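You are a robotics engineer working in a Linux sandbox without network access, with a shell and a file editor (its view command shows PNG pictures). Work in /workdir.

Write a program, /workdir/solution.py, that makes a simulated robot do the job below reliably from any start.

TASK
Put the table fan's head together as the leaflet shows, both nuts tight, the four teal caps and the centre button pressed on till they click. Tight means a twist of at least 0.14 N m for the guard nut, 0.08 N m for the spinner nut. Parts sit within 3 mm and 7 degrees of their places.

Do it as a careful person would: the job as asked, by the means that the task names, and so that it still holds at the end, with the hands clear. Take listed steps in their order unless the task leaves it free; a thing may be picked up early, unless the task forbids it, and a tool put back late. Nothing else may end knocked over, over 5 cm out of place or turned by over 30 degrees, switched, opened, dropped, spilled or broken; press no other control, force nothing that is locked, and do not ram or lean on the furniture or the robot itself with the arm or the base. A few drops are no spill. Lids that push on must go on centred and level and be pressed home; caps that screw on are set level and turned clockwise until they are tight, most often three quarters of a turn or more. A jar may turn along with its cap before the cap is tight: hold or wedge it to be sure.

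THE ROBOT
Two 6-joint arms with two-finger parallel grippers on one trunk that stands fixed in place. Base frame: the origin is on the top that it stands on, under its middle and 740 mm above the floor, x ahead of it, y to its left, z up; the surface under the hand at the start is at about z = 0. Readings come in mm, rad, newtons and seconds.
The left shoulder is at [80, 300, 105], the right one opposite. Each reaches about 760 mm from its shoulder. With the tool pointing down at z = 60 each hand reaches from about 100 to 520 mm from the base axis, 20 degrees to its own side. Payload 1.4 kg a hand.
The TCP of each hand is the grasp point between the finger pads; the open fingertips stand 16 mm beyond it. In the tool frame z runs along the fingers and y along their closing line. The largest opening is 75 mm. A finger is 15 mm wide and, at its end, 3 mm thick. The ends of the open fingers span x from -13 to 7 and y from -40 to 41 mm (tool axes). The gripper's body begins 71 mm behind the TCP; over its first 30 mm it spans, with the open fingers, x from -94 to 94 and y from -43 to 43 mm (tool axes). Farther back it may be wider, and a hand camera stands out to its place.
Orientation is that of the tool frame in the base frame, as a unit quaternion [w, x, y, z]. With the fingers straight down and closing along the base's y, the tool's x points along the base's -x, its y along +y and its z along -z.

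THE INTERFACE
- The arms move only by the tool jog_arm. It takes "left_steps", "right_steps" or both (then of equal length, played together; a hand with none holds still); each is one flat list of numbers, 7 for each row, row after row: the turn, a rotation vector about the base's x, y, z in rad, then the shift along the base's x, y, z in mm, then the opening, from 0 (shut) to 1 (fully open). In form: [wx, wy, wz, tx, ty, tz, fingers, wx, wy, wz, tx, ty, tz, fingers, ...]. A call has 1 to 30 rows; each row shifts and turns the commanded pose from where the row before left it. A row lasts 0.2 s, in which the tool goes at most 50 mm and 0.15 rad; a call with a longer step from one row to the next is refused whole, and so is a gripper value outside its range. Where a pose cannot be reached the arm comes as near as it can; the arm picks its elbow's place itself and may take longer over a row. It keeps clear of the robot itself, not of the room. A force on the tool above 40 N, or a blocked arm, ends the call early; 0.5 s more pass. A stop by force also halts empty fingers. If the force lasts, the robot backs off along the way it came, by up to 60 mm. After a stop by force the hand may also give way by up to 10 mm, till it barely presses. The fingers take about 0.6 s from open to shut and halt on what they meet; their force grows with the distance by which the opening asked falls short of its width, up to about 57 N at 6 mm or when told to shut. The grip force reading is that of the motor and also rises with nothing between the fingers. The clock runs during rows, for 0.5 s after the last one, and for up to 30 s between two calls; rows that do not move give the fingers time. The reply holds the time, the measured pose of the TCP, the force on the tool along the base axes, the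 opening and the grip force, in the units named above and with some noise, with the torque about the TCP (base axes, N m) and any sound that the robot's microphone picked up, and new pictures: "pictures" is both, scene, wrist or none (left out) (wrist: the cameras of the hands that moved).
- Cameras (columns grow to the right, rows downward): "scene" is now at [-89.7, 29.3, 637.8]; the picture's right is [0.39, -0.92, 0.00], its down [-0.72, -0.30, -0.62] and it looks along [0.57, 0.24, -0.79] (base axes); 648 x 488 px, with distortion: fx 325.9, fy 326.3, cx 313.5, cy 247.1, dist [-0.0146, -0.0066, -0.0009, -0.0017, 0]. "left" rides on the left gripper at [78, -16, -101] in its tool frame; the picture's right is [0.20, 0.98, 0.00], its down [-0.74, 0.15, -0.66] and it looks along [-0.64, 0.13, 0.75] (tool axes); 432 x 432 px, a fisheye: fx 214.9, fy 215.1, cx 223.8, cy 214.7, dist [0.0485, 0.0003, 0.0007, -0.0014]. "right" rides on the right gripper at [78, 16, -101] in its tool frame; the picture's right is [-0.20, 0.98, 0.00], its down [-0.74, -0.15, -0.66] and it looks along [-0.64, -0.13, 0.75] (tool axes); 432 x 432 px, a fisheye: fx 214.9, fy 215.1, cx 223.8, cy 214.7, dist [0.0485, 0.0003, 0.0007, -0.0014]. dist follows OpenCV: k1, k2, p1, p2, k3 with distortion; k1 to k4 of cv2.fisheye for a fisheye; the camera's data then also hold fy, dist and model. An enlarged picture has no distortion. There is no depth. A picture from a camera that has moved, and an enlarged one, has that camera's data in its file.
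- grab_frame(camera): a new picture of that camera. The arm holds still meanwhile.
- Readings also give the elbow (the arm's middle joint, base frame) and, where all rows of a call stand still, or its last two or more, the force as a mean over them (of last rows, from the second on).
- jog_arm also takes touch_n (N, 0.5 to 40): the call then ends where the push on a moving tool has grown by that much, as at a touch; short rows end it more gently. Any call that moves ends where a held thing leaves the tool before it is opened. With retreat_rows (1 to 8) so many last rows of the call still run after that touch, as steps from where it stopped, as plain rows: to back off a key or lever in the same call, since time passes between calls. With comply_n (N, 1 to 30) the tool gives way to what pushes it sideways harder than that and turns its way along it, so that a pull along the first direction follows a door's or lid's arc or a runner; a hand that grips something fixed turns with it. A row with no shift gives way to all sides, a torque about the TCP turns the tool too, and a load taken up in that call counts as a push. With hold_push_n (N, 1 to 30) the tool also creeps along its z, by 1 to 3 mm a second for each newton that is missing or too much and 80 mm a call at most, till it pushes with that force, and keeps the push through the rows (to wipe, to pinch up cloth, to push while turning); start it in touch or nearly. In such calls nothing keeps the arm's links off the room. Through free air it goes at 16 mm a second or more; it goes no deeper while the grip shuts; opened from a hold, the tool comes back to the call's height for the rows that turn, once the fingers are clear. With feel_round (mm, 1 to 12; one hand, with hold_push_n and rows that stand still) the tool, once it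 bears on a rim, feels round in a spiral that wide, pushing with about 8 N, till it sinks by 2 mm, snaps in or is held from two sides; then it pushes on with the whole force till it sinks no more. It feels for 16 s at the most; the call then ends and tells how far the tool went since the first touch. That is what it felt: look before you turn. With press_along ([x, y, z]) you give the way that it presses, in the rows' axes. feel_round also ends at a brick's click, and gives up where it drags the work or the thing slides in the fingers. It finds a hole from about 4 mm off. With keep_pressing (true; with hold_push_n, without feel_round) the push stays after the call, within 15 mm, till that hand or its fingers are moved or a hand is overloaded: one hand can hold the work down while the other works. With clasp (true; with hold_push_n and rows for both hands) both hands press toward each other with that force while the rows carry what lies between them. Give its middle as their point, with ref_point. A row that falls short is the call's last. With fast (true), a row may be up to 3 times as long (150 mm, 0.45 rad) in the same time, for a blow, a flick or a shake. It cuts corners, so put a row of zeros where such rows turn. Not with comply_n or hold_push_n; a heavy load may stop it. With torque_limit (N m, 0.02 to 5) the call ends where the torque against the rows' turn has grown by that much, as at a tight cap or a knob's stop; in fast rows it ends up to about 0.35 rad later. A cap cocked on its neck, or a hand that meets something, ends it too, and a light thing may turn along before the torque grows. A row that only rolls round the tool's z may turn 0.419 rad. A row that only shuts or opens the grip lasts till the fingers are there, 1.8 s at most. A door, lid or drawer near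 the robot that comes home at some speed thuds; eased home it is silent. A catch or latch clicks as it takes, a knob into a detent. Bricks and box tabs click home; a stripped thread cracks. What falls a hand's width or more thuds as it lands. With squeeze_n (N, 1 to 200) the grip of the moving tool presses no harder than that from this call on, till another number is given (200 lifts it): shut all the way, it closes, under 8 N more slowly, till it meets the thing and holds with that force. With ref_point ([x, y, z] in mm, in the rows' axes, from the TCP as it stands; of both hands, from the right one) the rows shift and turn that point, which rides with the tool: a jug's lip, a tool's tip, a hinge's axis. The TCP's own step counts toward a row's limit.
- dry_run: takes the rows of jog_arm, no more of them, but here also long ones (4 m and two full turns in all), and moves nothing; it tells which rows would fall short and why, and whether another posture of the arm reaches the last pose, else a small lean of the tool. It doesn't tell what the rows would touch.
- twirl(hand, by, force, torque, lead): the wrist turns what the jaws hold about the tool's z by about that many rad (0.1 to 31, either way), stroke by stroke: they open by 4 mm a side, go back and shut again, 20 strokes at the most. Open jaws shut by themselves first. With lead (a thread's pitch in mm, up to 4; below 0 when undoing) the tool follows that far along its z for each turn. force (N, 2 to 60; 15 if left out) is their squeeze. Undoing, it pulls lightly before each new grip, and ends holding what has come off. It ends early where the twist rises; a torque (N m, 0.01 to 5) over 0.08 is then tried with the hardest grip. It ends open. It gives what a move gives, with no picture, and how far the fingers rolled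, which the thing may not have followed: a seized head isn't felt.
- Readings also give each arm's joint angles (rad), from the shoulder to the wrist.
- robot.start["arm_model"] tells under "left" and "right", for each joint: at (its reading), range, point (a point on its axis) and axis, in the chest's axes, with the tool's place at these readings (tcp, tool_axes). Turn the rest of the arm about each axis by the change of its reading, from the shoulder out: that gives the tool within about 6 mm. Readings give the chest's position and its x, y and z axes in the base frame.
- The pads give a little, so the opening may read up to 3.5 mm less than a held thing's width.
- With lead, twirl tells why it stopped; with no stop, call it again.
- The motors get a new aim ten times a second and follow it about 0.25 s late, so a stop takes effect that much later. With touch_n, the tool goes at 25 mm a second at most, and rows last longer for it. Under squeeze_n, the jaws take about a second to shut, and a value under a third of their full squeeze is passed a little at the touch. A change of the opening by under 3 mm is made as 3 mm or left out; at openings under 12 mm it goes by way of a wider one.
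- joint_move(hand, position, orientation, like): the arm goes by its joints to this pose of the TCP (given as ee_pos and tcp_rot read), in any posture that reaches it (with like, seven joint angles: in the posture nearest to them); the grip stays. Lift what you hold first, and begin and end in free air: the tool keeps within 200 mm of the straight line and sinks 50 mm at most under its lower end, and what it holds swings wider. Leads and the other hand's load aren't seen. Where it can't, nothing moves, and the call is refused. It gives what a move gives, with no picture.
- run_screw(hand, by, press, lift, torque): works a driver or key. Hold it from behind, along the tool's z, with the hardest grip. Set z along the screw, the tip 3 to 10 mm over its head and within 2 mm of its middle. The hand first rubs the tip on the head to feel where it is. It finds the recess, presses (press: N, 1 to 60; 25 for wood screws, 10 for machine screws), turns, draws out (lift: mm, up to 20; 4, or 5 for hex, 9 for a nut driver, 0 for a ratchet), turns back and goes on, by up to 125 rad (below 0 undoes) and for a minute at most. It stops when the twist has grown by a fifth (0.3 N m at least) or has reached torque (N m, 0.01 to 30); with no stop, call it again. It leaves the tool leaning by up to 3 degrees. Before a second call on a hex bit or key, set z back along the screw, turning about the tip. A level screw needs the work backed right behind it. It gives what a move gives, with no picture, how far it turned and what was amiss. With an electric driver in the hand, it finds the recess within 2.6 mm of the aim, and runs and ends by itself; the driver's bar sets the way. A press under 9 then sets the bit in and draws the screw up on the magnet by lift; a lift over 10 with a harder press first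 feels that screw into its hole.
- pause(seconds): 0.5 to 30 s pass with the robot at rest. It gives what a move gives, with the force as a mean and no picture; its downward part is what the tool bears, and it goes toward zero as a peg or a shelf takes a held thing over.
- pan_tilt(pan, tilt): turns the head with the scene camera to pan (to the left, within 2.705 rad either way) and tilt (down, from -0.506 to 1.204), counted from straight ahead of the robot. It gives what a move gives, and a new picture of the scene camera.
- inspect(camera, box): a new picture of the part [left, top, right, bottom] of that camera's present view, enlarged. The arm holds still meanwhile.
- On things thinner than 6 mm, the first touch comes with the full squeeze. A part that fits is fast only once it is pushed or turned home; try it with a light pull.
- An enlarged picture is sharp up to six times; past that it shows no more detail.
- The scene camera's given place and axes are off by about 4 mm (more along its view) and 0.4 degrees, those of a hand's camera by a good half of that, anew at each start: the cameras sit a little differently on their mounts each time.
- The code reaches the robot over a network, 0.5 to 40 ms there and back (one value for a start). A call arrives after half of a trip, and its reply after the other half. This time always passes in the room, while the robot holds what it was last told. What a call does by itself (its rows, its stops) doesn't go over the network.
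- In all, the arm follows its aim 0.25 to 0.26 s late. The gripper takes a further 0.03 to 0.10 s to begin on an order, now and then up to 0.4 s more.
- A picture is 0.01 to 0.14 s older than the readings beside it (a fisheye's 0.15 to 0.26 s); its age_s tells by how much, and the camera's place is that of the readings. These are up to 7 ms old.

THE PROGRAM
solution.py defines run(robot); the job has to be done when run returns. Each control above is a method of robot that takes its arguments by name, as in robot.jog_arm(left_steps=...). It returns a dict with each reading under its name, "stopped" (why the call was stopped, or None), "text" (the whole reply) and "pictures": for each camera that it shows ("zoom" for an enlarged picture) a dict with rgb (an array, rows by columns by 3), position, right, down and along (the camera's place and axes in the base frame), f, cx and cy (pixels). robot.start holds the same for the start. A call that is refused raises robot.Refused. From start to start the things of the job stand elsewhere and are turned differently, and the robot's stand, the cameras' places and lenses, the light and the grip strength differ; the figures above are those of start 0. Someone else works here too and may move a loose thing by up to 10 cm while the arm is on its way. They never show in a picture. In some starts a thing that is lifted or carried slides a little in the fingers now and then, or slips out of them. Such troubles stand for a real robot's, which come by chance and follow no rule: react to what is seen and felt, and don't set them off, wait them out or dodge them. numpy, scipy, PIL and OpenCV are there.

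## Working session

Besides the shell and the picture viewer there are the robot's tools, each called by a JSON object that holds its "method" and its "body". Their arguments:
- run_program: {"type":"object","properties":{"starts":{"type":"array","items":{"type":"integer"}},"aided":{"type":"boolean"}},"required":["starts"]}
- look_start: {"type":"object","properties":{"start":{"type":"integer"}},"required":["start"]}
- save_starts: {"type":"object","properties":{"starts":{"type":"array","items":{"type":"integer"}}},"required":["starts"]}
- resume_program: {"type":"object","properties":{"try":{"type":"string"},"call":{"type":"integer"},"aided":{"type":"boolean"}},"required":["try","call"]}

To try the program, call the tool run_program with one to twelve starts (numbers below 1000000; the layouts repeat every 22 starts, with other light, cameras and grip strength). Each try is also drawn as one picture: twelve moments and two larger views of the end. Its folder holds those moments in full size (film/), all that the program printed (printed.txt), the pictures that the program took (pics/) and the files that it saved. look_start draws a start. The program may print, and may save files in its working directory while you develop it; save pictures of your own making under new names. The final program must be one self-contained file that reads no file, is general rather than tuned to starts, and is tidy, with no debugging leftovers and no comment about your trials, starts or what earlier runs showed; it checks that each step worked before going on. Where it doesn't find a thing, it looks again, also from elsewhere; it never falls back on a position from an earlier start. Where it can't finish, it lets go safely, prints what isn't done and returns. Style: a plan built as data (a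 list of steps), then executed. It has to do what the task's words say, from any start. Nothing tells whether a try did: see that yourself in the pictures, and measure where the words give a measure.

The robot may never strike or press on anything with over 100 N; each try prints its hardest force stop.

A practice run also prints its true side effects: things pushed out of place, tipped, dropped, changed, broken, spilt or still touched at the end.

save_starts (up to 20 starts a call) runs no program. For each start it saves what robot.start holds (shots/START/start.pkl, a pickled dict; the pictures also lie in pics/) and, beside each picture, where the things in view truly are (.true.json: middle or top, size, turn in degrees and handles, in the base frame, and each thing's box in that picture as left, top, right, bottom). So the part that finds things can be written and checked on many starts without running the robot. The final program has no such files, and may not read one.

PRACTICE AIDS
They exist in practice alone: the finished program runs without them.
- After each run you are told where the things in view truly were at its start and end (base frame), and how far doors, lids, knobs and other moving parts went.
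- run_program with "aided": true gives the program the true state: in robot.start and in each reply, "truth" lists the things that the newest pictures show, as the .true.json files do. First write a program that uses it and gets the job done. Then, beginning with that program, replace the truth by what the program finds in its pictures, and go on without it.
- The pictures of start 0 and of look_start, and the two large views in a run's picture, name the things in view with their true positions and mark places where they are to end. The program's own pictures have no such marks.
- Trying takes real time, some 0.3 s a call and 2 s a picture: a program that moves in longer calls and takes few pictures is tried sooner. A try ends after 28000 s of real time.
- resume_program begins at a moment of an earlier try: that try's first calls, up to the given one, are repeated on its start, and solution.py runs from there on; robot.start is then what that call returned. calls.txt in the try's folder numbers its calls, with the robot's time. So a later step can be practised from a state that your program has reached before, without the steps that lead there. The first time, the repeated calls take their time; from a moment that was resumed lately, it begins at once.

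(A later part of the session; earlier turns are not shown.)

```bash
cd /workdir/dev && cat h_find.py && cat x_debug.py && cat n_plan.py && cat ../runs/073*/log.txt | head -120
```

```text
# ---------------------------------------------------------------- finding the parts

COUNTS = {REAR_GUARD: 1, FRONT_GUARD: 1, PROPELLER: 1, GUARD_NUT: 1, BUTTON: 1, SPINNER_NUT: 1, CAP: 4, STAND: 1, SPACER: 1}
LOOKOUTS = [(490, -8), (340, -20), (200, -50), (170, -12)]
SPARE_LOOKOUTS = [(340, 2), (490, -10), (490, 3), (470, -22), (420, -35), (270, -35), (180, -70), (180, 15)]
CALIBRATION_STANCES = [(-110, 100, 165, 0, 25), (-10, 0, 160, 0, 35), (0, 0, 145, 40, 35),
                       (0, 0, 145, -40, 35), (0, 0, 180, 0, 50), (-45, 0, 130, 0, 18),
                       (65, -15, 170, 15, 45), (-75, 40, 100, -30, 25), (-60, -50, 130, 35, 28)]
UNCALIBRATED = (10, 10, 10, 0.1, 0.1, 0.1)
DEPTHS = (0, -0.03, 0.03, -0.06, 0.06)


class Finder(Bench):
    """Finds the parts, and the arm's own errors."""

    def __init__(self, robot):
        super().__init__(robot)
        self.bare = np.zeros(GRID.shape[:2], bool)

    def all_of(self, kind):
        return [part for part in self.parts if part.kind is kind]

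    def charts(self, lookouts):
        """A chart from each lookout (distance from the arm's base, bearing in degrees) that the hand can get to."""
        hand = self.hand
        for distance, bearing in lookouts:
            distance = np.clip(distance, 170, 490)
            height = np.interp(distance, (170, 200, 340, 490), (150, 168, 168, 175))
            lean = np.interp(distance, (170, 200, 340, 490), (5, 10, 10, 30))
            point = np.r_[self.arm.pivots[0, :2], height] + distance * heading(bearing * DEG)
            hand.opening = 0.0
            try:
                self.travel(gripping(point, bearing * DEG, lean * DEG))
            except Trouble as trouble:
                say('lookout', distance, bearing, trouble)
                continue
            chart = Chart(hand.frame(), carry(hand.at, finger_mesh(hand.width).points).reshape(2, -1, 3))
            show(chart.view, [part.screen for part in self.parts], f'lookout {distance:.0f} {bearing:.0f}')
            yield chart

    def find_housing(self):
        for chart in self.charts([(300, -15)] + LOOKOUTS + SPARE_LOOKOUTS):
            for _, place in chart.spots(HOUSING, 3):
                part = Part(HOUSING, pose(place))
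                guesses = [at for start in deepened(part.at, chart.view.eye, DEPTHS) for at in turned(start, HOUSING, 12)]
                fit, _ = self.sight(part, 40, UNCALIBRATED, guesses)
                say('housing', f'{fit.quality:.2f}', place, fit.at[:3, 3], yaw_of(fit.at) / DEG)
                if fit.quality > LOOKS[HOUSING].trusted:
                    part.at = upright(np.r_[fit.at[:2, 3], BOARD], yaw_of(fit.at))
                    self.housing, self.parts = part, [part]
                    return
        raise Trouble("the housing is not to be seen")

    def find_fingers(self):
        """Corrects the camera's mount by where the fingers show in its pictures; tells whether they did."""
        hand, mesh, sigma = self.hand, finger_mesh(self.hand.width), (3, 3, 3, 1e-5, 1e-5, 1e-5)
        sides = np.array([-1, 1]) * (hand.width / 2 + 3)
        tips = [carry(hand.at, [(x, y, z) for x in (-20, 7) for z in (-20, 16)]) for y in sides]
        both, *each = [hand.zoom(points) for points in (np.vstack(tips), *tips)]
        fit = locate(both, mesh, deepened(hand.at, both.eye, (0, -0.02, 0.02)), 6, sigma)
        fit = refine(each, mesh, fit.at, hand.at, sigma, reaches=(8, 6, 4, 3))
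        for view in each: show(view, [(mesh, fit.at)], "fingers", fit)
        say('fingers', f'{fit.quality:.2f}', gap(fit.at, hand.at)[:3])
        if fit.quality > 0.35:
            hand.mount = inverse(fit.at) @ both.camera
        return fit.quality > 0.35

    def calibrate(self):
        """Learns the arm's errors from the housing, seen in several postures."""
        hand, housing, fingers_found = self.hand, self.housing, False
        out, hand.opening = heading(self.arm.bearing(housing.place)), FULL_OPENING
        for along, beside, height, swing, lean in CALIBRATION_STANCES:
            point = housing.place + along * out + beside * np.cross(UP, out) + height * UP
            try:
                self.travel(gripping(point, self.arm.bearing(point) + swing * DEG, lean * DEG))
            except Trouble as trouble:
                say('stance', trouble)
                continue
            fingers_found = fingers_found or self.find_fingers()
            learnt = len(self.arm.sightings)
            guesses = deepened(housing.at, (hand.at @ hand.mount)[:3, 3], DEPTHS if learnt < 3 else (0,))
            fit, view = self.sight(housing, 6 if learnt >= 3 else 16 if learnt else 30, UNCALIBRATED, guesses)
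            say(' cal', f'{fit.quality:.2f}', gap(fit.at, housing.at) * K6)
            if fit.quality > 0.45:
                self.arm.learn(view.joints, view.read, fit, housing.at)
        if len(self.arm.sightings) < 6 or not fingers_found:
            raise Trouble("too few pictures show the housing and the fingers clearly")
        housing.at = self.arm.anchor() @ housing.at

    def is_taken(self, part):
        """Whether another known thing stands where this one is thought to be."""
        middle = part.ball[0][None]
        for other in self.others(part):
            if {part.kind, other.kind} not in ({BUTTON, STAND}, {SPACER, PEG}):
                rings = other.rings()
                rings = rings[rings[:, 4] < BOARD + 40] * [1, 1, 0, 1, 0, 1] + [0, 0, 0, 0, 0, 30]
                if clearance(middle, rings) < 0.6 * min(part.kind.radius, 20):
                    return True
        return False

    def recognise(self, part, chart, near=None):
        """Looks for the part in the chart, wherever no other known thing stands; tells whether it was found."""
        spots = chart.spots(part.kind)
        if near is not None:
            spots.append((0.51, np.r_[near[:2], BOARD]))
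            spots.sort(key=lambda spot: np.linalg.norm(spot[1] - near) / 400 - spot[0])
        tried = 0
        for score, place in spots:
            part.at = pose(place)
            if tried < 3 and not self.is_taken(part):
                tried += 1
                say('spot', part.kind.name, f'{score:.2f}', place)
                found = self.sight_lying(part, max(14 * part.fallen, 6 + 0.15 * part.kind.radius), 0.05)
                if not found and score > 0.5 and part.kind in (BUTTON, CAP, SPINNER_NUT) and not part.fallen:
                    found = self.sight_fallen(part, 14, 0.1)
                if found and not self.is_taken(part):
                    return True
        return False

    def missing(self):
        found = [REAR_GUARD if part.kind is COVERED_GUARD else part.kind for part in self.parts]
        return [kind for kind, count in COUNTS.items() if found.count(kind) < count]

    def survey(self):
        """Finds all the parts, and the bare stretches of the board."""
        for number, chart in enumerate(self.charts(LOOKOUTS + SPARE_LOOKOUTS), 1):
            self.bare |= chart.bare > 0.5
            for kind in self.missing():
                while kind in self.missing() and self.recognise(part := Part(kind, np.eye(4)), chart):
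                    self.parts.append(part)
            if number > len(LOOKOUTS) and REAR_GUARD in self.missing():
                if self.recognise(part := Part(COVERED_GUARD, np.eye(4)), chart):
                    self.parts.append(part)
            if number >= len(LOOKOUTS) and set(self.missing()) <= {STAND}:
                return
        raise Trouble("not to be seen: " + ", ".join(kind.name for kind in self.missing() if kind is not STAND))

    def search(self, part):
        """Finds a part again that is not where it was."""
        last = part.at
        distance, bearing = np.linalg.norm((part.place - self.arm.pivots[0])[:2]), self.arm.bearing(part.place) / DEG
        nearby = [(distance - 30, bearing), (distance - 110, bearing + 12), (distance + 30, bearing - 12)]
        for chart in self.charts(nearby + LOOKOUTS + SPARE_LOOKOUTS):
            if self.recognise(part, chart, last[:3, 3]):
                return
            part.at = last
        raise Trouble(f"the {part.kind.name} is not to be seen")

import os, pickle, time, sys, types, glob, traceback, builtins
np.set_printoptions(formatter={'float': lambda v: f'{v:.2f}'}, linewidth=200)
K6 = np.array([1, 1, 1, 1 / DEG, 1 / DEG, 1 / DEG])
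SHOWN = [0]; LOG = open('log.txt', 'w', buffering=1); T0 = time.time(); CURRENT = []
def say(*a): builtins.print(f'[{SHOWN[0]}]', *a, file=LOG)
def print(*a): builtins.print(f'[{SHOWN[0]}]', *a); say('!!', *a)
def show(view, items, name, fit=None, screens=()):
    os.makedirs('dbg', exist_ok=True); SHOWN[0] += 1
    names = {id(k.mesh): k.name for k in globals().values() if isinstance(k, Kind)}
    ref = lambda items: [(names.get(id(m), 2 * m.points[:, 1].__abs__().min()), a) for m, a in items]
    pickle.dump(dict(jpg=cv2.imencode('.jpg', view.rgb, [1, 97])[1], camera=view.camera, focal=view.focal, middle=view.middle, fisheye=view.fisheye,
                     name=name + (f' q{fit.quality:.2f} n{fit.count}' if fit else ''), items=ref(items), screens=ref(screens), truth=CURRENT[:]), open(f'dbg/{SHOWN[0]:03d}.pkl', 'wb'))
class Counter:
    def __init__(s, robot, n=0): s.r, s.n, s.start, s.Refused = robot, n, robot.start, robot.Refused
    def __getattr__(s, k):
        f = getattr(s.r, k)
        def g(**kw):
            s.n += 1; r = f(**kw)
            if k in ('inspect', 'grab_frame'): CURRENT[:] = r.get('truth') or []
            if k in ('jog_arm', 'pause'):
                extra = [l[:110] for l in r['text'].split('\n') if l[:4] not in ('left', 'righ', 'ches', 'head', '') and l[:2] != 't:']
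                if extra: say('   >>', extra)
            return r
        return g
def _module():
    m = types.ModuleType(__name__); m.__dict__.update(globals()); sys.modules[__name__] = m
class _P(pickle.Pickler):
    def persistent_id(s, o):
        if isinstance(o, Kind): return ('kind', o.name)
        if isinstance(o, Counter): return ('robot', '')
        if isinstance(o, HandBulk): return ('bulk', '')
class _U(pickle.Unpickler):
    def find_class(s, m, n):
        return globals()[n] if m in ('<run_path>', '__main__') else super().find_class(m, n)
    def persistent_load(s, p):
        return s.robot if p[0] == 'robot' else HandBulk() if p[0] == 'bulk' else {k.name: k for k in globals().values() if isinstance(k, Kind)}[p[1]]
def begin(b, name):
    b.hand.reply = dict(t=b.hand.reply['t'], left_gripper_force=0); os.makedirs('ck', exist_ok=True)
    _module(); _P(open(f'ck/{b.robot.n}.pkl', 'wb')).dump((b, b.robot.n, name)); say('==', name, 'call', b.robot.n, f't{b.hand.reply["t"]:.0f} wall{time.time() - T0:.0f} cpu{time.process_time():.0f}')
def restore(robot, run, call):
    _module(); u = _U(open(f'/workdir/runs/{run}/ck/{call}.pkl', 'rb')); u.robot = Counter(robot)
    b, u.robot.n, name = u.load()
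    for p in b.parts: p.fallen = getattr(p, 'fallen', False)
    b.hand.leans = False; b.arm.limits[2, 0] = 0.3; b.came_from = getattr(b, 'came_from', b.held and b.held.at)
    return b, name
def state(b, tag=''):
    h = b.hand; az, ln = stance_of(h.at)
    say(f'{tag} t{h.reply["t"]:.0f} tip', carry(h.at, TIP), f'az{az / DEG:.1f} lean{ln / DEG:.1f} w{h.width} g{h.reply["left_gripper_force"]}', 'F', h.force, 'M', h.moment)
_note = Hand.note
def _noted(s, reply): _note(s, reply); s.reply = reply
Hand.note = _noted
_run = run
def run(robot):
    try: _run(Counter(robot))
    except Exception: print(traceback.format_exc()[-700:])
    say('== end', f'wall{time.time() - T0:.0f} cpu{time.process_time():.0f}')
def resume(robot, name, call, last=None):
    b, step = restore(robot, name, call)
    steps = preparation(b); names = [s[0] for s in steps]
    if step in names:
        if execute(b, steps[names.index(step):]): return
        step = None
    if not b.all_of(FRONT_GUARD):
        cage = b.all_of(CAGE)[0]; cage.kind = REAR_GUARD; b.parts.append(Part(FRONT_GUARD, np.eye(4))); steps = assembly(b); b.parts.pop(); cage.kind = CAGE
    else: steps = assembly(b)
    names = [s[0] for s in steps]
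    print(execute(b, steps[names.index(step) if step else 0:names.index(last) + 1 if last else None]))
    if not last: execute(b, [("withdraw", b.withdraw)])


# ---------------------------------------------------------------- the job

GUARD_NUT_TWIST, SPINNER_NUT_TWIST = 0.33, 0.21
QUARTERS = (0, 90, 180, 270)


def preparation(fitter):
    return [
        ("find the housing", fitter.find_housing),
        ("learn the arm's errors", fitter.calibrate),
        ("find the parts", fitter.survey),
        ("clear the way for the guards", fitter.clear_the_way),
        ("free the rear guard", fitter.uncover),
    ]


def assembly(fitter):
    """The leaflet's steps, each as its name, its action and that action's arguments."""
    housing = fitter.housing
    rear, guard_nut, spacer, propeller, spinner, front, button = (
        fitter.all_of(kind)[0] for kind in (REAR_GUARD, GUARD_NUT, SPACER, PROPELLER, SPINNER_NUT, FRONT_GUARD, BUTTON))
    collar = Seat(housing, 65 * UP, [(50, 3.0), (12, 0.6)], rest=6.0, swing=45)
    shaft_end = Seat(housing, 107 * UP, [(8, 0.6)], rest=6.4, swing=45)
    return [
        ("put the rear guard on", fitter.slip_on, rear,
         Seat(housing, REAR_GUARD_FOOT * UP, [(53, 2.5), (15, 1.2), (2.5, 0.4)], push=1.0, turns=QUARTERS)),
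        ("start the guard nut", fitter.start_thread, guard_nut, collar),
        ("tighten the guard nut", fitter.screw, guard_nut, collar, GUARD_NUT_TWIST),
        ("put the spacer on", fitter.slip_on, spacer, Seat(housing, 77 * UP, [(38, 0.6)])),
        ("put the propeller on", fitter.slip_on, propeller, Seat(housing, 87 * UP, [(28, 0.6)])),
        ("start the spinner nut", fitter.start_thread, spinner, shaft_end),
        ("tighten the spinner nut", fitter.screw, spinner, shaft_end, SPINNER_NUT_TWIST),
        ("put the front guard on", fitter.close_cage, front,
         Seat(rear, FRONT_GUARD_FOOT * UP, [(14, 0.6)], push=1.5, turns=QUARTERS)),
        *[(f"press cap {number} on", fitter.snap_cap_on, Seat(rear, PIN_PLACES[pin] + 37 * UP, [(11, 0.6)], rest=1.4), 18)
          for number, pin in enumerate((3, 0, 2, 1), 1)],
        ("press the centre button on", fitter.snap_on, button,
         Seat(rear, (FRONT_GUARD_FOOT + 36.6) * UP, [(5.4, 0.6)], rest=1.4), 22, (10.0, 10.6)),
    ]


def execute(fitter, steps, tries=6):
    """Does the steps in their order, each one again where it goes wrong; gives the names of those that are not done."""
    for number, (name, action, *arguments) in enumerate(steps):
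        for attempt in range(tries):
            try:
                begin(fitter, name)
                if attempt:
                    fitter.recover()
                action(*arguments)
                break
            except (Trouble, fitter.robot.Refused) as trouble:
                print(f"{name}: {trouble}")
        else:
            return [step[0] for step in steps[number:]]
    return []


def run(robot):
    fitter = Fitter(robot)
    undone = execute(fitter, preparation(fitter))
    undone = undone + ["put the head together"] if undone else execute(fitter, assembly(fitter))
    undone += execute(fitter, [("take the hand clear", fitter.withdraw)])
    print("Not done: " + "; ".join(undone) if undone else "The fan's head is put together.")
[1] spot cap 0.51 [418.34 251.31 11.00]
[2]  fallen cap ['11:0.06', '13:0.40', '48:0.16', '64:0.15', '86:0.17', '116:0.14', '135:0.16', '176:0.15'] 118 [436.99 232.98 22.52]
[3] spot cap 0.63 [370.00 244.00 11.00]
[4]  fallen cap ['0:0.61', '20:0.48', '39:0.47', '61:0.41', '90:0.36', '119:0.35', '143:0.64', '180:0.91'] 134 [373.92 242.80 27.02]
[5] == press cap 2 on call 670 t1031 wall1118 cpu3
[5] way merit -93.5 [-14.59 48.00] elbow 2.65 [371.87 243.32 13.89]
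[6]  fallen cap ['2:0.74', '24:0.40', '39:0.30', '70:0.23', '90:0.49', '125:0.30', '141:0.54', '179:0.86'] 199 [377.25 242.50 25.19]
[8]  fallen cap ['3:0.50', '21:0.32', '42:0.22', '72:0.17', '90:0.53', '121:0.19', '137:0.27', '180:0.82'] 231 [377.17 242.86 24.58]
[9]  down t1044 tip [375.29 243.35 11.65] az-15.0 lean48.4 w26.0 g0.0 F [-0.20 0.00 -0.90] M [0.02 0.00 0.00]
[9]  shut t1045 tip [375.61 243.16 11.62] az-15.1 lean48.6 w14.3 g25.7 F [0.46 -0.04 0.36] M [-0.03 0.03 -0.03]
[10]  held 0.92 [0.71 -0.37 1.04 -0.27 -0.23 -0.09] 14.3
[10] tumble [362.00 216.00 11.00] [-105.53 -34.00] 97.93897176649652
[10] !! press cap 2 on: injected
[10] == press cap 2 on call 685 t1053 wall1139 cpu5
[10]  put t1064 tip [376.80 242.07 11.44] az-15.1 lean48.4 w14.3 g25.5 F [-0.80 0.80 0.50] M [-0.02 -0.06 -0.03]
[10]  open t1065 tip [376.69 242.08 11.40] az-15.1 lean48.3 w21.1 g0.0 F [-0.51 0.28 0.58] M [0.01 -0.02 0.02]
[11]  fallen cap ['3:0.46', '20:0.33', '35:0.18', '71:0.23', '90:0.45', '117:0.24', '132:0.22', '179:0.82'] 230 [378.78 241.47 26.52]
[12] way merit -94.0 [-92.35 48.00] elbow 1.88 [378.94 243.64 13.39]
[13]  fallen cap ['2:0.82', '20:0.38', '44:0.33', '70:0.25', '90:0.47', '122:0.29', '142:0.52', '180:0.85'] 205 [377.20 243.27 26.01]
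[15]  fallen cap ['3:0.51', '21:0.33', '38:0.21', '66:0.16', '91:0.48', '117:0.23', '139:0.22', '180:0.93'] 233 [377.29 242.82 25.08]
[16]  down t1079 tip [377.35 245.46 11.96] az-92.6 lean48.1 w26.4 g0.0 F [-0.10 -0.80 -0.30] M [-0.02 0.00 -0.01]
[16]  shut t1080 tip [377.20 245.18 11.86] az-92.6 lean48.3 w14.3 g25.6 F [-0.13 -0.57 0.59] M [-0.03 0.02 -0.02]
[17]  held 0.88 [-0.14 -0.11 0.47 -0.39 -0.52 -0.10] 14.3
[17] tumble [352.00 248.00 11.00] [-100.08 -34.00] 97.97287950982111
[17]  put t1091 tip [352.87 253.96 20.80] az-100.3 lean-34.3 w13.9 g24.9 F [0.00 0.10 1.60] M [0.00 0.02 0.01]
[17]  open t1092 tip [353.44 253.93 20.67] az-100.3 lean-34.1 w21.1 g0.1 F [0.41 -0.16 1.00] M [0.02 0.04 -0.01]
[18]  fallen cap ['3:0.22', '21:0.28', '48:0.24', '67:0.30', '93:0.63', '109:0.35', '135:0.22', '175:0.13'] 166 [357.76 245.16 23.32]
[19] way merit 10.5 [-10.47 48.00] elbow 2.71 [348.77 246.82 16.79]
[20]  fallen cap ['3:0.31', '19:0.57', '43:0.23', '65:0.25', '89:0.76', '103:0.22', '147:0.44', '176:0.29'] 183 [346.56 240.84 20.06]
[21] way merit 11.1 [82.66 -34.00] elbow 1.97 [346.64 241.46 21.49]
[22]  fallen cap ['7:0.21', '17:0.25', '44:0.30', '82:0.66', '90:0.89', '111:0.36', '133:0.24', '175:0.10'] 96 [351.03 240.92 19.16]
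[24]  fallen cap ['3:0.22', '35:0.21', '44:0.28', '82:0.56', '83:0.51', '118:0.26', '129:0.25', '177:0.20'] 168 [359.51 246.69 20.91]
[25] way merit 17.9 [-10.52 48.00] elbow 2.71 [350.57 248.35 15.75]
[26]  fallen cap ['2:0.30', '19:0.60', '42:0.21', '62:0.24', '89:0.75', '115:0.24', '136:0.32', '177:0.32'] 193 [347.21 240.32 19.60]
[27] way merit 11.0 [81.82 -34.00] elbow 1.95 [347.30 240.94 21.02]
[28]  fallen cap ['1:0.21', '37:0.25', '49:0.33', '73:0.40', '88:0.51', '106:0.38', '136:0.26', '178:0.14'] 130 [359.59 247.32 22.99]
[29] way merit 14.1 [-9.67 48.00] elbow 2.71 [350.56 248.86 17.11]
[30]  fallen cap ['2:0.30', '24:0.58', '38:0.28', '60:0.26', '90:0.88', '97:0.38', '147:0.41', '176:0.31'] 183 [351.24 239.83 18.27]
[31] way merit 10.5 [79.70 -34.00] elbow 1.91 [351.36 240.45 19.58]
[32]  fallen cap ['3:0.24', '35:0.23', '43:0.26', '79:0.64', '88:0.64', '107:0.31', '123:0.22', '176:0.16'] 147 [358.44 247.12 13.15]
[33] way merit 15.7 [-10.05 48.00] elbow 2.73 [349.55 248.70 8.37]
[34]  fallen cap ['9:0.46', '21:0.59', '42:0.21', '63:0.25', '90:0.84', '116:0.27', '138:0.36', '175:0.34'] 188 [351.26 240.16 18.39]
[35] !! press cap 2 on: no way to take the cap
[35] == press cap 2 on call 752 t1148 wall1238 cpu22
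[35] way merit 10.5 [79.76 -34.00] elbow 1.91 [351.37 240.77 19.71]
[36]  fallen cap ['2:0.24', '27:0.25', '47:0.30', '70:0.46', '84:0.69', '109:0.29', '135:0.24', '177:0.14'] 130 [359.47 246.61 23.21]
[37] way merit 16.6 [-9.65 48.00] elbow 2.70 [350.48 248.14 17.79]
[38]  fallen cap ['2:0.31', '24:0.56', '40:0.26', '68:0.25', '90:0.86', '113:0.23', '146:0.39', '175:0.31'] 186 [350.82 240.13 18.43]
[39] way merit 10.5 [79.73 -34.00] elbow 1.91 [350.93 240.74 19.75]
[40]  fallen cap ['9:0.22', '28:0.24', '46:0.28', '68:0.43', '92:0.61', '110:0.35', '130:0.23', '173:0.16'] 156 [346.08 248.90 24.21]
[41] way merit -69.8 [-9.88 0.00] elbow 1.80 [347.06 248.72 21.46]
[42]  fallen cap ['1:0.22', '23:0.25', '55:0.34', '90:0.78', '90:0.80', '117:0.50', '128:0.39', '177:0.21'] 181 [350.24 240.15 18.90]
[43] way merit 10.4 [79.59 -34.00] elbow 1.91 [350.35 240.77 20.19]
[44]  fallen cap ['3:0.22', '26:0.23', '45:0.29', '75:0.47', '84:0.69', '109:0.31', '130:0.23', '177:0.17'] 131 [359.33 246.33 23.17]
[45] way merit 17.0 [-10.11 48.00] elbow 2.70 [350.36 247.93 17.83]
[46]  fallen cap ['2:0.32', '22:0.51', '47:0.27', '64:0.25', '90:0.86', '118:0.25', '144:0.31', '176:0.31'] 187 [350.89 239.74 18.34]
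[47] way merit 10.6 [79.79 -34.00] elbow 1.91 [351.00 240.36 19.67]
[48]  fallen cap ['3:0.23', '22:0.26', '42:0.26', '66:0.38', '88:0.66', '111:0.33', '134:0.25', '177:0.16'] 182 [359.65 247.32 20.02]
[49] way merit 14.1 [-9.86 48.00] elbow 2.71 [350.63 248.88 14.15]
[50]  fallen cap ['9:0.37', '23:0.50', '41:0.20', '63:0.27', '90:0.88', '117:0.23', '136:0.42', '177:0.30'] 184 [351.05 239.99 18.39]
[51] !! press cap 2 on: no way to take the cap
[51] == press cap 2 on call 796 t1206 wall1291 cpu35
[51] way merit 10.6 [79.75 -34.00] elbow 1.91 [351.16 240.60 19.71]
[52]  fallen cap ['5:0.22', '25:0.26', '50:0.27', '79:0.68', '88:0.69', '108:0.32', '127:0.24', '177:0.17'] 190 [360.02 246.06 25.66]
[53] way merit 14.2 [-9.82 48.00] elbow 2.70 [351.00 247.62 19.81]
[54]  fallen cap ['2:0.32', '24:0.53', '40:0.27', '64:0.21', '90:0.87', '97:0.40', '134:0.38', '174:0.31'] 186 [350.63 239.99 18.56]
[55] way merit 10.6 [79.86 -34.00] elbow 1.91 [350.74 240.61 19.89]
[56]  fallen cap ['3:0.21', '23:0.24', '43:0.26', '70:0.45', '82:0.61', '110:0.32', '127:0.25', '177:0.15'] 152 [359.20 246.60 20.95]
[57] way merit 17.8 [-9.76 48.00] elbow 2.71 [350.24 248.14 15.82]
[58]  fallen cap ['2:0.28', '23:0.58', '43:0.23', '62:0.30', '90:0.82', '110:0.25', '135:0.38', '171:0.34'] 188 [351.08 239.65 18.15]
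[59] way merit 10.6 [79.76 -34.00] elbow 1.91 [351.19 240.27 19.48]
[60]  fallen cap ['4:0.21', '25:0.26', '50:0.26', '77:0.46', '87:0.66', '107:0.35', '128:0.26', '176:0.17'] 134 [359.78 246.23 25.22]
[61] way merit 15.0 [-9.96 48.00] elbow 2.70 [350.78 247.81 19.51]
[62]  fallen cap ['2:0.32', '21:0.59', '40:0.28', '65:0.23', '90:0.85', '103:0.25', '145:0.40', '176:0.30'] 188 [350.83 239.67 18.47]
[63] way merit 10.6 [79.75 -34.00] elbow 1.91 [350.94 240.29 19.79]
[64]  fallen cap ['2:0.22', '25:0.24', '55:0.28', '79:0.69', '88:0.71', '107:0.34', '127:0.26', '178:0.18'] 191 [359.87 246.23 26.16]
[65] way merit 14.0 [-9.90 48.00] elbow 2.70 [350.85 247.81 20.28]
[66]  fallen cap ['2:0.29', '24:0.58', '40:0.29', '63:0.27', '89:0.64', '103:0.25', '146:0.43', '176:0.31'] 191 [347.39 240.43 20.01]
[67] !! press cap 2 on: no way to take the cap
[67] == press cap 2 on call 840 t1266 wall1346 cpu47
[67] way merit 11.0 [81.87 -34.00] elbow 1.95 [347.48 241.05 21.42]
[68]  fallen cap ['3:0.25', '25:0.24', '43:0.30', '79:0.44', '89:0.63', '110:0.38', '132:0.23', '179:0.14'] 185 [359.63 247.13 23.92]
[69] way merit 13.4 [-9.70 48.00] elbow 2.70 [350.60 248.67 17.92]
[70]  fallen cap ['3:0.33', '23:0.50', '51:0.24', '61:0.25', '90:0.86', '96:0.44', '148:0.55', '176:0.32'] 183 [350.97 240.12 18.34]
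[71] way merit 10.5 [79.81 -34.00] elbow 1.91 [351.08 240.74 19.65]
[72]  fallen cap ['3:0.21', '21:0.24', '51:0.27', '66:0.36', '82:0.61', '110:0.31', '137:0.23', '177:0.15'] 152 [358.90 246.57 19.93]
[73] way merit 17.8 [-9.84 48.00] elbow 2.71 [349.96 248.13 14.82]
[74]  fallen cap ['2:0.27', '24:0.66', '41:0.23', '71:0.26', '90:0.87', '105:0.22', '148:0.42', '173:0.31'] 187 [351.03 239.78 18.33]
[75] way merit 10.5 [79.60 -34.00] elbow 1.91 [351.14 240.40 19.65]
[76]  fallen cap ['5:0.23', '21:0.24', '50:0.27', '76:0.49', '81:0.58', '104:0.37', '131:0.23', '177:0.16'] 151 [358.86 246.64 18.94]
[77] way merit 17.2 [-9.98 48.00] elbow 2.72 [349.93 248.21 13.93]
[78]  fallen cap ['9:0.35', '24:0.66', '52:0.22', '62:0.26', '90:0.88', '116:0.27', '151:0.46', '172:0.33'] 189 [351.18 239.89 18.47]
[79] way merit 10.5 [79.81 -34.00] elbow 1.91 [351.29 240.51 19.79]
[80]  fallen cap ['3:0.23', '25:0.24', '46:0.31', '78:0.49', '85:0.69', '108:0.29', '130:0.25', '177:0.16'] 132 [359.35 246.36 24.05]
[81] way merit 16.0 [-9.82 48.00] elbow 2.70 [350.35 247.92 18.54]
[82]  fallen cap ['2:0.32', '23:0.61', '47:0.28', '64:0.26', '90:0.86', '97:0.42', '146:0.40', '175:0.28'] 187 [350.79 240.16 18.34]
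[83] !! press cap 2 on: no way to take the cap
[83] == press cap 2 on call 886 t1328 wall1404 cpu59
[83] way merit 10.6 [79.74 -34.00] elbow 1.91 [350.90 240.78 19.67]
[84]  fallen cap ['2:0.21', '25:0.24', '46:0.28', '80:0.67', '88:0.61', '106:0.35', '128:0.23', '177:0.17'] 190 [359.48 245.98 24.83]
[85] way merit 14.1 [-9.91 48.00] elbow 2.70 [350.46 247.56 18.96]
[86]  fallen cap ['2:0.30', '22:0.57', '49:0.25', '60:0.27', '90:0.83', '96:0.44', '146:0.37', '170:0.35'] 183 [350.89 240.27 18.33]
[87] way merit 10.6 [79.91 -34.00] elbow 1.91 [351.00 240.89 19.67]
[88]  fallen cap ['3:0.24', '30:0.22', '51:0.27', '81:0.56', '88:0.62', '109:0.32', '137:0.25', '177:0.16'] 188 [359.82 246.20 25.23]
[89] way merit 13.8 [-9.86 48.00] elbow 2.70 [350.80 247.77 19.30]
[90]  fallen cap ['2:0.30', '24:0.54', '39:0.25', '68:0.21', '90:0.86', '97:0.38', '146:0.38', '175:0.28'] 184 [350.94 240.03 18.37]
[91] way merit 10.5 [79.81 -34.00] elbow 1.91 [351.06 240.65 19.68]
[92]  fallen cap ['4:0.23', '25:0.25', '45:0.31', '78:0.59', '88:0.70', '108:0.35', '129:0.25', '179:0.15'] 188 [359.73 246.33 25.06]
[93] way merit 14.3 [-9.88 48.00] elbow 2.70 [350.72 247.90 19.23]
[94]  fallen cap ['2:0.32', '20:0.63', '49:0.23', '66:0.24', '90:0.82', '97:0.41', '148:0.41', '176:0.30'] 185 [351.34 240.34 18.27]
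[95] way merit 10.6 [79.86 -34.00] elbow 1.91 [351.45 240.96 19.59]
[96]  fallen cap ['4:0.24', '34:0.25', '51:0.27', '71:0.45', '85:0.68', '108:0.24', '130:0.25', '177:0.17'] 132 [359.45 246.43 24.39]
[97] way merit 15.8 [-10.05 48.00] elbow 2.70 [350.45 248.03 18.83]
[98]  fallen cap ['3:0.29', '24:0.59', '43:0.21', '69:0.24', '90:0.87', '116:0.27', '148:0.43', '176:0.32'] 187 [350.87 240.03 18.55]
[99] !! press cap 2 on: no way to take the cap
[99] !! ['press cap 2 on']
[99] == withdraw call 930 t1388 wall1461 cpu71
```

```bash
cd /workdir/dev && cat c_view.py && cat d_parts.py && cat full.py dv.py
```

```text
# ---------------------------------------------------------------- pictures

class View:
    """A picture with its lens and the camera's pose."""

    def __init__(self, picture, camera):
        self.rgb, self.camera = np.asarray(picture["rgb"]), camera
        self.focal = np.array([picture["f"], picture.get("fy", picture["f"])], float)
        self.middle = np.array([picture["cx"], picture["cy"]], float)
        self.fisheye = list(picture["dist"]) if picture.get("model") == "fisheye" else None
        self.size = np.array(self.rgb.shape[1::-1])
        self._slopes, self.edge_maps = None, {}

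    @property
    def eye(self):
        return self.camera[:3, 3]

    def pixels(self, points):
        local = (np.asarray(points, float) - self.eye) @ self.camera[:3, :3]
        flat, depth = local[..., :2], local[..., 2:]
        if self.fisheye is None:
            return self.middle + self.focal * flat / np.maximum(depth, 1e-3)
        off = np.maximum(np.linalg.norm(flat, axis=-1, keepdims=True), 1e-9)
        return self.middle + self.focal * flat / off * self._bent(np.minimum(np.arctan2(off, depth), 1.6))

    def _bent(self, angle):
        return angle * (1 + sum(k * angle ** (2 * i + 2) for i, k in enumerate(self.fisheye)))

    def rays(self, pixels):
        flat = (np.asarray(pixels, float) - self.middle) / self.focal
        off = np.maximum(np.linalg.norm(flat, axis=-1, keepdims=True), 1e-9)
        table = np.linspace(0, 1.6, 400)
        angle = np.arctan(off) if self.fisheye is None else np.interp(off, self._bent(table), table)
        return np.concatenate([flat / off * np.sin(angle), np.cos(angle)], -1) @ self.camera[:3, :3].T

    def on_level(self, pixels, z):
        ray = self.rays(pixels)
        return self.eye + ray * (z - self.eye[2]) / np.minimum(ray[..., 2:], -1e-3)

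    def shows(self, pixels, border=3):
        inside = ((pixels >= border) & (pixels <= self.size - 1 - border)).all(-1)
        if self.fisheye is not None:
            inside &= np.linalg.norm(pixels - self.middle, axis=-1) < 1.08 * self.focal[0]
        return inside

    def scale(self, point):
        """Pixels per mm at the point."""
        ray = point - self.eye
        a = np.cross(ray, self.camera[:3, 1])
        b = np.cross(ray, a)
        u = self.pixels([point, point + a / np.linalg.norm(a), point + b / np.linalg.norm(b)])
        return math.sqrt(abs(np.linalg.det(u[1:] - u[0])))

    @property
    def slopes(self):
        """Slopes of the colours along the columns and the rows, and a gain that lifts those in dark places."""
        if self._slopes is None:
            level = cv2.GaussianBlur(self.rgb.astype(np.float32), (0, 0), 0.9)
            light = cv2.GaussianBlur(level.mean(2), (0, 0), 2.0) + 6
            gain = 25 / (light * np.percentile(light, 60))
            self._slopes = [cv2.Sobel(level, cv2.CV_32F, *order, ksize=3) / 8 for order in ((1, 0), (0, 1))] + [gain]
        return self._slopes


def sample(image, pixels):
    pixels = np.asarray(pixels, np.float32)
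    return cv2.remap(image, pixels[..., 0], pixels[..., 1], cv2.INTER_LINEAR)


class Contour:
    """The visible edges of a posed mesh in a view, as samples with their normals in the picture."""

    def __init__(self, view, mesh, at, screens=(), pitch=5.0):
        eye = carry(inverse(at), view.eye)
        middle = mesh.points.mean(0)
        spacing = pitch / view.scale(carry(at, middle)) / np.linalg.norm(middle - eye)
        ends, share, out = mesh.contour(eye, spacing)
        a, b = mesh.points[ends[:, 0]], mesh.points[ends[:, 1]]
        local = a + (b - a) * share[:, None]
        world = carry(at, local)
        pixels = view.pixels(world)
        keep = view.shows(pixels)
        keep[keep] = ~mesh.hides(eye, local[keep])
        for other, there in screens:
            back = inverse(there)
            keep[keep] = ~other.hides(carry(back, view.eye), carry(back, world[keep]), -1.0)
        along = view.pixels(carry(at, local + (b - a) * 0.01)) - pixels
        along /= np.maximum(np.linalg.norm(along, axis=1, keepdims=True), 1e-12)
        normals = along @ [[0, 1], [-1, 0]]
        outward = np.sign(((view.pixels(carry(at, local + out * 0.01)) - pixels) * normals).sum(1))
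        self.local, self.pixels = local[keep], pixels[keep]
        self.normals = (normals * np.where(outward < 0, -1, 1)[:, None])[keep]
        self.outline, self.tone = (out.any(1) & mesh.tone.any())[keep], mesh.tone

    def __len__(self):
        return len(self.pixels)


def edge_strength(across, along):
    """How clear an edge is, 0 to 1, from the squared slopes across and along it."""
    power = np.maximum(across - 2.5 * along, 0)
    return power / (power + 0.06)


def nearest_edges(view, contour, reach):
    """For each sample the offset along its normal to the likeliest edge, and how clear that is."""
    offsets = np.arange(-reach - 0.5, reach + 0.6, 0.5)
    n = contour.normals[:, None]
    spots = contour.pixels[:, None] + n * offsets[:, None]
    gx, gy, gain = (sample(slope, spots) for slope in view.slopes)
    change = gx * n[..., :1] + gy * n[..., 1:]
    across = (change ** 2).sum(-1)
    along = ((gy * n[..., :1] - gx * n[..., 1:]) ** 2).sum(-1)
    peak = (across[:, 1:-1] >= across[:, :-2]) & (across[:, 1:-1] > across[:, 2:])
    fitting = np.where(contour.outline[:, None] & (change @ contour.tone > 0), 0.3, 1.0)
    clear = (edge_strength(across * gain, along * gain) * fitting)[:, 1:-1] * peak
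    best = np.argmax(clear * np.exp(-(offsets[1:-1] / reach) ** 2), 1)
    row = np.arange(len(best))
    before, top, after = (np.sqrt(across[row, best + k]) for k in range(3))
    fine = np.clip(0.5 * (before - after) / np.minimum(before - 2 * top + after, -1e-9), -0.5, 0.5)
    return offsets[best + 1] + 0.5 * fine, clear[row, best]


def best_shift(view, contour, reach):
    """The shift of the contour in the picture, within reach, that lays it on the most edges, and its score."""
    step = max(1, int(round(reach / 14)))
    span, margin = int(reach // step), 14 * step + 8
    key = (step, tuple(contour.tone))
    if key not in view.edge_maps:
        gx, gy, gain = view.slopes
        xx, xy, yy = ((a * b).sum(-1) * gain for a, b in ((gx, gx), (gx, gy), (gy, gy)))
        tx, ty = gx @ contour.tone, gy @ contour.tone
        maps = {}
        for kind in range(12):
            c, s = math.cos(kind * math.pi / 12), math.sin(kind * math.pi / 12)
            across = c * c * xx + 2 * c * s * xy + s * s * yy
            clear = edge_strength(across, xx + yy - across)
            rising = c * tx + s * ty > 0
            shares = {(kind, False): 1.0, (kind, True): 1 - 0.7 * rising, (kind + 12, True): 0.3 + 0.7 * rising}
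            for name, share in shares.items():
                wide = cv2.dilate((clear * share).astype(np.float32), np.ones((step | 1, step | 1), np.uint8))
                maps[name] = np.pad(cv2.GaussianBlur(wide, (0, 0), 0.6 * step), margin)
            maps[kind + 12, False] = maps[kind, False]
        view.edge_maps[key] = maps
    kinds = np.rint(np.arctan2(contour.normals[:, 1], contour.normals[:, 0]) * 12 / math.pi).astype(int) % 24
    corners = np.rint(contour.pixels).astype(int) + margin - span * step
    wide = 2 * span * step + 1
    score = np.zeros((2 * span + 1,) * 2, np.float32)
    for kind, outline, (x, y) in zip(kinds, contour.outline, corners):
        score += view.edge_maps[key][kind, bool(outline)][y:y + wide:step, x:x + wide:step]
    y, x = np.unravel_index(np.argmax(score), score.shape)
    return np.array([x - span, y - span]) * step, score[y, x] / (len(contour) + 10)


class Fit:
    """A pose found in pictures: its information matrix and the share of the contour that lies on edges."""

    def __init__(self, at, information, quality, count):
        self.at, self.information, self.quality, self.count = at, information, quality, count


def refine(views, mesh, at, prior, sigma, screens=(), reaches=(6, 4, 2.5, 2)):
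    """Lays the mesh on the edges of the views; sigma says how far the pose may lie from the prior one."""
    stiff = np.diag(1 / np.asarray(sigma, float) ** 2)
    information, quality, count = np.zeros((6, 6)), 0.0, 0
    for reach in reaches:
        found = []
        for view in views:
            contour = Contour(view, mesh, at, screens)
            if len(contour) > 3:
                offset, clear = nearest_edges(view, contour, reach)
                found.append((view, contour, (contour.pixels * contour.normals).sum(1) + offset, clear))
        if not found:
            break
        clear = np.concatenate([f[3] for f in found])

        def misses(t):
            return np.concatenate([(v.pixels(carry(t, c.local)) * c.normals).sum(1) - aim for v, c, aim, _ in found])

        miss = misses(at)
        tiny = np.diag([1e-2] * 3 + [1e-4] * 3)
        slope = np.stack([(misses(nudged(at, d)) - miss) / d.max() for d in tiny], 1)
        for width in (1.0, 0.7, 0.5, 0.4):
            weight = clear / (1 + (miss / (width * reach)) ** 2) ** 2
            information = slope.T @ (slope * weight[:, None]) / 4
            step = np.linalg.solve(information + stiff, stiff @ gap(prior, at) - slope.T @ (weight * miss) / 4)
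            at = nudged(at, step)
            miss = misses(at)
        quality, count = float(np.mean((clear > 0.25) & (np.abs(miss) < 1.2))), len(miss)
    return Fit(at, information, quality, count)


def slide(view, mesh, at, reach, screens, level):
    """The pose moved across the view, by up to reach pixels, onto the most edges, and its score."""
    contour = Contour(view, mesh, at, screens, 7.0)
    if len(contour) < 8:
        return at, 0.0
    shift, score = best_shift(view, contour, reach)
    point = carry(at, contour.local.mean(0))
    pixel = view.pixels(point) + shift
    if level:
        return shifted(at, view.on_level(pixel, point[2]) - point), score
    ray = (point - view.eye) / np.linalg.norm(point - view.eye)
    swing = turn(np.cross(ray, view.rays(pixel)))
    return pose(view.eye - swing @ view.eye, swing) @ at, score


def locate(view, mesh, guesses, reach, sigma, screens=(), level=False, keep=3):
    """Finds the mesh within reach (mm) of one of the guessed poses; with level, it slides at the guess's height."""
    span = int(np.clip(reach * view.scale(carry(guesses[0], mesh.points.mean(0))), 3, 110))
    starts = []
    for guess in guesses:
        at, score = slide(view, mesh, guess, span, screens, level)
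        if span > 24:
            at, score = slide(view, mesh, at, 22, screens, level)
        starts.append((score, at, guess))
    starts.sort(key=lambda start: -start[0])
    fits = [refine([view], mesh, at, guess, sigma, screens, (8, 6, 4, 3, 2)) for _, at, guess in starts[:keep]]
    return max(fits, key=lambda fit: fit.quality)



def by_wires(view, kind, fit, sigma, screens, steps=48):
    """The fit of a guard, turned to where its wires show as light lines."""
    pitch = 2 * math.pi / WIRES
    circle = np.array([heading(angle) for angle in np.arange(WIRES * steps) * pitch / steps])
    pixels = view.pixels(carry(fit.at, [radius * circle + height * UP for radius, height in kind.wire]))
    white = sample(cv2.GaussianBlur(view.rgb.min(2).astype(np.float32), (0, 0), 0.8), pixels)
    ridge = white - np.maximum(np.roll(white, steps // 4, 1), np.roll(white, -steps // 4, 1))
    score = (np.clip(ridge, -40, 40) * view.shows(pixels)).reshape(-1, steps).mean(0)
    score = sum(np.roll(score, k) * (4 - abs(k)) / 16 for k in range(-3, 4))
    if score.max() - np.median(score) < 4.5:
        return fit
    starts = [fit.at @ upright((0, 0, 0), (np.argmax(score) / steps - 0.5 + k) * pitch) for k in (0, -1, 1)]
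    fits = [refine([view], kind.mesh, at, at, (*sigma[:5], 0.002), screens, (6, 4, 3, 2)) for at in starts]
    return max(fits, key=lambda found: found.quality + 0.02 * (found is fits[0]))


# ---------------------------------------------------------------- the parts, each about the middle of its foot

WHITE, BLACK = (1, 1, 1), (-1, -1, -1)
PEG_SHOULDER, REAR_GUARD_FOOT, FRONT_GUARD_FOOT = 8.0, 62.0, 34.0
PIN_CIRCLE = 91.0
PIN_PLACES = [PIN_CIRCLE * heading((k + 0.5) * math.pi / 2) for k in range(4)]
BLADE = np.array([(14.1, -4.9, 3.0), (39.4, -17.5, 1.4), (54.2, -16.5, 2.4), (63.4, -6.4, 4.8), (66.1, 12.7, 8.5),
                  (59.9, 29.9, 12.6), (48.7, 41.0, 15.5), (38.4, 41.7, 16.8), (29.4, 32.2, 15.8), (21.3, 17.8, 13.5),
                  (12.8, 8.6, 11.1)])
WIRES, WIRE = 28, np.array([(80, 10), (77.8, 18), (73.5, 23.3), (68, 27.2), (56, 31.6), (44, 33.1), (22, 33.8)])
BANDS = list(zip((22, 40, 52, 60, 66, 71, 75, 78), (40, 52, 60, 66, 71, 75, 78, 80)))


def dome(radius, hub, depth):
    """How far a guard's wires lie off its rim."""
    return depth * math.sqrt(1 - (max(radius - hub, 0) / (80 - hub)) ** 2)


def housing_mesh():
    body = square([(0, 0), (32, 0), (32, 59)], 11.7, 4) + square([(29.5, 62), (0, 62)], 11.5, 4)
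    return Mesh(body, square([(12, 62), (12, 64.5), (0, 64.5)]), lathe([(10, 64.5), (10, 77), (0, 77)]),
                lathe([(3, 77), (3, 114), (2, 115), (0, 115)], 16), square([(44.5, 0), (44.5, 30), (32.3, 30), (32.3, 0)]))


def rim(foot, top):
    return lathe([(79, foot), (81, foot), (81, top), (79, top), (79, foot)], 32)


def posts(shoulder):
    return [lathe([(0, 31), (8, 31), (8, shoulder), (3, shoulder), (3, 47), (2, 48), (0, 48)], 16, at) for at in PIN_PLACES]


def hub(foot):
    return lathe([(r, foot + z) for r, z in ((6.2, 0), (22, 0), (22, 8), (21, 9), (7.2, 9), (6.2, 8), (6.2, 0))])


def wires(foot, half=0.75):
    """The front guard's wires, as square bars."""
    along = np.gradient(WIRE, axis=0)
    across = half * along[:, ::-1] * [1, -1] / np.linalg.norm(along, axis=1, keepdims=True)
    bar = [[(r + out * dr, side * half, foot + z + out * dz) for out, side in ((1, -1), (1, 1), (-1, 1), (-1, -1))]
           for (r, z), (dr, dz) in zip(WIRE, across)]
    return [[carry(upright((0, 0, 0), (k + 0.5) * 2 * math.pi / WIRES), ring) for ring in bar] for k in range(WIRES)]


def rear_guard_mesh():
    plate = lathe([(27, 0), (27, 3)])
    hole = [np.c_[12.4 * ring[:, :2] / np.abs(ring[:, :2]).max(1, keepdims=True), ring[:, 2]] for ring in plate]
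    return Mesh(rim(24, 34), [hole[0], *plate, hole[1], hole[0]], *posts(34), tone=WHITE)


def near_side_mesh():
    """That half of the rear guard, round its first pin, which shows from the side."""
    band = [[radius * heading(angle * DEG) + z * UP for radius, z in ((79, 24), (79, 34), (81, 34), (81, 24))]
            for angle in np.linspace(-56.25, 146.25, 19)]
    bars = [[ring * [1, 1, -1] + 34 * UP for ring in bar[3::-1]] for bar in wires(0)]
    return Mesh(band, *posts(34)[:2], posts(34)[3], *bars[-2:], *bars[:9], tone=WHITE)


def front_guard_mesh():
    eyes = [lathe([(3.4, 0), (8, 0), (8, 3), (3.4, 3), (3.4, 0)], 16, at) for at in PIN_PLACES]
    return Mesh(rim(0, 10), hub(33), *eyes, tone=WHITE)


def propeller_mesh():
    middle, thick = np.tile(BLADE.mean(0), (len(BLADE), 1)), 1.6 * UP
    blades = [[carry(upright((0, 0, 0), k * 120 * DEG), ring) for ring in (middle - thick, BLADE - thick, BLADE, middle)]
              for k in range(3)]
    return Mesh(lathe([(3.2, 0), (15, 0), (15, 19.2), (14.2, 20), (3.2, 20), (3.2, 0)]), *blades, tone=(-1, 0, 1))


def finger_mesh(width):
    """Both fingers in the tool's frame, from sections (z, least and greatest x, inner and outer y)."""
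    sections = [(-58, -95, 8.7, 2.9, 2.9), (-58, -95, 8.7, 2.9, 25), (-28, -40.6, 8.2, 1.4, 13.2), (-12.8, -27.5, 8, 0, 7.2),
                (15, -5.4, 7.5, 0, 2.8), (16, -4, 6.7, 0.1, 2.3), (16, 0, 0, 1, 1)]
    rings = np.array([[(x0, y0, z), (x1, y0, z), (x1, y1, z), (x0, y1, z)] for z, x0, x1, y0, y1 in sections])
    rings += [0, width / 2, 0]
    return Mesh(rings, rings[:, ::-1] * [1, -1, 1], tone=BLACK)


class Kind:
    """A sort of part. Its bulk is a list of upright rings (x, y, inner and outer radius, foot, top); it looks alike
    again after a turn by period; a guard's wires run along wire (radius, height)."""

    def __init__(self, name, mesh, bulk, period=None, wire=()):
        self.name, self.mesh, self.bulk, self.period, self.wire = name, mesh, np.array(bulk, float), period, wire
        self.height = self.bulk[:, 5].max()
        self.radius = (np.hypot(*self.bulk[:, :2].T) + self.bulk[:, 3]).max()


HOUSING = Kind(
    "housing", housing_mesh(),
    [(0, 0, 0, 45, 0, 30), *[(x, y, 0, 15, 0, 30) for x in (-33, 33) for y in (-33, 33)],
     (0, 0, 0, 41, 0, 62), (0, 0, 0, 10, 0, 77), (0, 0, 0, 3, 0, 115)],
    90 * DEG)
REAR_GUARD = Kind(
    "rear guard", rear_guard_mesh(),
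    [(0, 0, 0, 27, 0, 3), (0, 0, 79, 81, 24, 34),
     *[(0, 0, inner, outer, 23 - dome(inner, 27, 22), 25 - dome(outer, 27, 22)) for inner, outer in BANDS],
     *[(*at[:2], 0, 8, 30, 34) for at in PIN_PLACES], *[(*at[:2], 0, 3, 34, 48) for at in PIN_PLACES]],
    90 * DEG, [(radius, 24 - dome(radius, 27, 22)) for radius in range(36, 77, 4)])
COVERED_GUARD = Kind("covered guard", near_side_mesh(), REAR_GUARD.bulk)
FRONT_GUARD = Kind(
    "front guard", front_guard_mesh(),
    [(0, 0, 0, 22, 33, 42), *[(0, 0, 0, outer, 0, 11 + dome((inner + outer) / 2, 22, 26)) for inner, outer in BANDS],
     (0, 0, 0, 81, 0, 10), *[(*at[:2], 0, 8, 0, 3) for at in PIN_PLACES]],
    90 * DEG, [(radius, 10 + dome(radius, 22, 26)) for radius in range(32, 77, 4)])
CAGE = Kind(
    "cage", Mesh(rim(24, 44), hub(67), *posts(37), *wires(FRONT_GUARD_FOOT), tone=WHITE),
    np.vstack([REAR_GUARD.bulk, FRONT_GUARD.bulk + np.array([0, 0, 0, 0, 1, 1]) * FRONT_GUARD_FOOT]),
    90 * DEG)
PROPELLER = Kind(
    "propeller", propeller_mesh(),
    [(0, 0, 0, 15, 0, 20),
     *[(*carry(upright((0, 0, 0), k * 120 * DEG), (x, y, 0))[:2], 0, radius, 0, top)
       for k in range(3) for x, y, radius, top in ((45, 25, 18, 17), (48, 0, 19, 10), (22, 5, 11, 13))]],
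    120 * DEG)
GUARD_NUT = Kind(
    "guard nut", Mesh(lobed([(10.6, 0, 0), (19.1, 1.4, 0), (20, 1.4, 0.9), (20, 1.4, 11.1), (19.1, 1.4, 12), (10.6, 0, 12),
                             (10.6, 0, 0)]), tone=(1, 0.3, 1)),
    [(0, 0, 10, 20, 0, 12)], 36 * DEG)
SPINNER_NUT = Kind(
    "spinner nut", Mesh(lobed([(0, 0, 12), (3.2, 0, 12), (3.2, 0, 0.9), (4.1, 0, 0), (13, 1, 0), (13, 1, 8.8),
                               (12.4, 0, 8.81), (12.4, 0, 12.9), (8.4, 0, 17), (0, 0, 17)]), tone=(1, 0, -1)),
    [(0, 0, 0, 13, 0, 17)], 36 * DEG)
SPACER = Kind(
    "spacer", Mesh(lathe([(3.3, 0), (7.5, 0), (7.5, 10), (4.1, 10), (3.3, 9.2), (3.3, 0)]), tone=BLACK),
    [(0, 0, 0, 7.5, 0, 10)])
CAP = Kind(
    "cap", Mesh(lathe([(0, 11), (3, 11), (3, 1), (4, 0), (7.5, 0), (7.5, 13), (6.5, 14), (0, 14)]), tone=(-1, 0.5, 0.5)),
    [(0, 0, 0, 7.5, 0, 14)])
BUTTON = Kind(
    "button", Mesh(lathe([(0, 0), (5, 0), (6, 1), (6, 5.4), (17, 5.4), (17, 12), (15, 14), (0, 14)], 32), tone=(1, 0.5, -1)),
    [(0, 0, 0, 17, 0, 14)])
STAND = Kind(
    "ring stand", Mesh(lathe([(6.5, 0), (13, 0), (13, 8), (6.5, 8), (6.5, 0)]), tone=(1, 0.3, -0.5)),
    [(0, 0, 0, 13, 0, 8)])
PEG = Kind("peg", Mesh(lathe([(0, 0), (6, 0), (6, 8), (0, 8)])), [(0, 0, 0, 6, 0, 8), (0, 0, 0, 3, 0, 16)])
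exec(open('/workdir/dev/tools.py').read())
_load('g_room','g_spot','h_bench','h_find','i_grip','j_fit','n_plan')
_src=open('/workdir/dev/x_debug.py').read()
exec(_src[_src.index('class _U'):_src.index('def begin')])
K6 = np.array([1, 1, 1, 1 / DEG, 1 / DEG, 1 / DEG])
say=print
def show(*a,**k): pass
class FakeRobot:
    class Refused(Exception): pass
    def dry_run(s,**k): return dict(text='')
def ck(run,c):
    u=_U(open(f'/workdir/runs/{run}/ck/{c}.pkl','rb')); u.robot=FakeRobot()
    b=u.load()[0]
    for p in b.parts: p.fallen=getattr(p,'fallen',False)
    return b
# usage: dv.py run cols scale numbers...   (a-b ranges allowed; run:number for others)
exec(open('/workdir/dev/tools.py').read())
KN={k.name:k for k in list(globals().values()) if isinstance(k,Kind)}
def rv(run,n):
    d=pickle.load(open(f'/workdir/runs/{run}/dbg/{n:03d}.pkl','rb'))
    v=View(dict(rgb=cv2.imdecode(d['jpg'],1),f=d['focal'][0],fy=d['focal'][1],cx=d['middle'][0],cy=d['middle'][1],model='fisheye' if d['fisheye'] else '',dist=d['fisheye']),d['camera'])
    un=lambda L:[(KN[m].mesh if isinstance(m,str) else finger_mesh(m),a) for m,a in L]
    v.name=f'{run[4:]} {n} '+d['name']; v.items=un(d['items']); v.screens=un(d['screens']); return v
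if __name__=='__main__':
    run,cols,k=sys.argv[1],int(sys.argv[2]),float(sys.argv[3]); ims=[]
    for a in sys.argv[4:]:
        if ':' in a: run,a=a.split(':')
        a=[int(x) for x in a.split('-')]
        for n in range(a[0],a[-1]+1):
            v=rv(run,n); ims.append(draw(v,v.items,k*432/max(v.size),v.screens))
    sheet(ims,cols)
```

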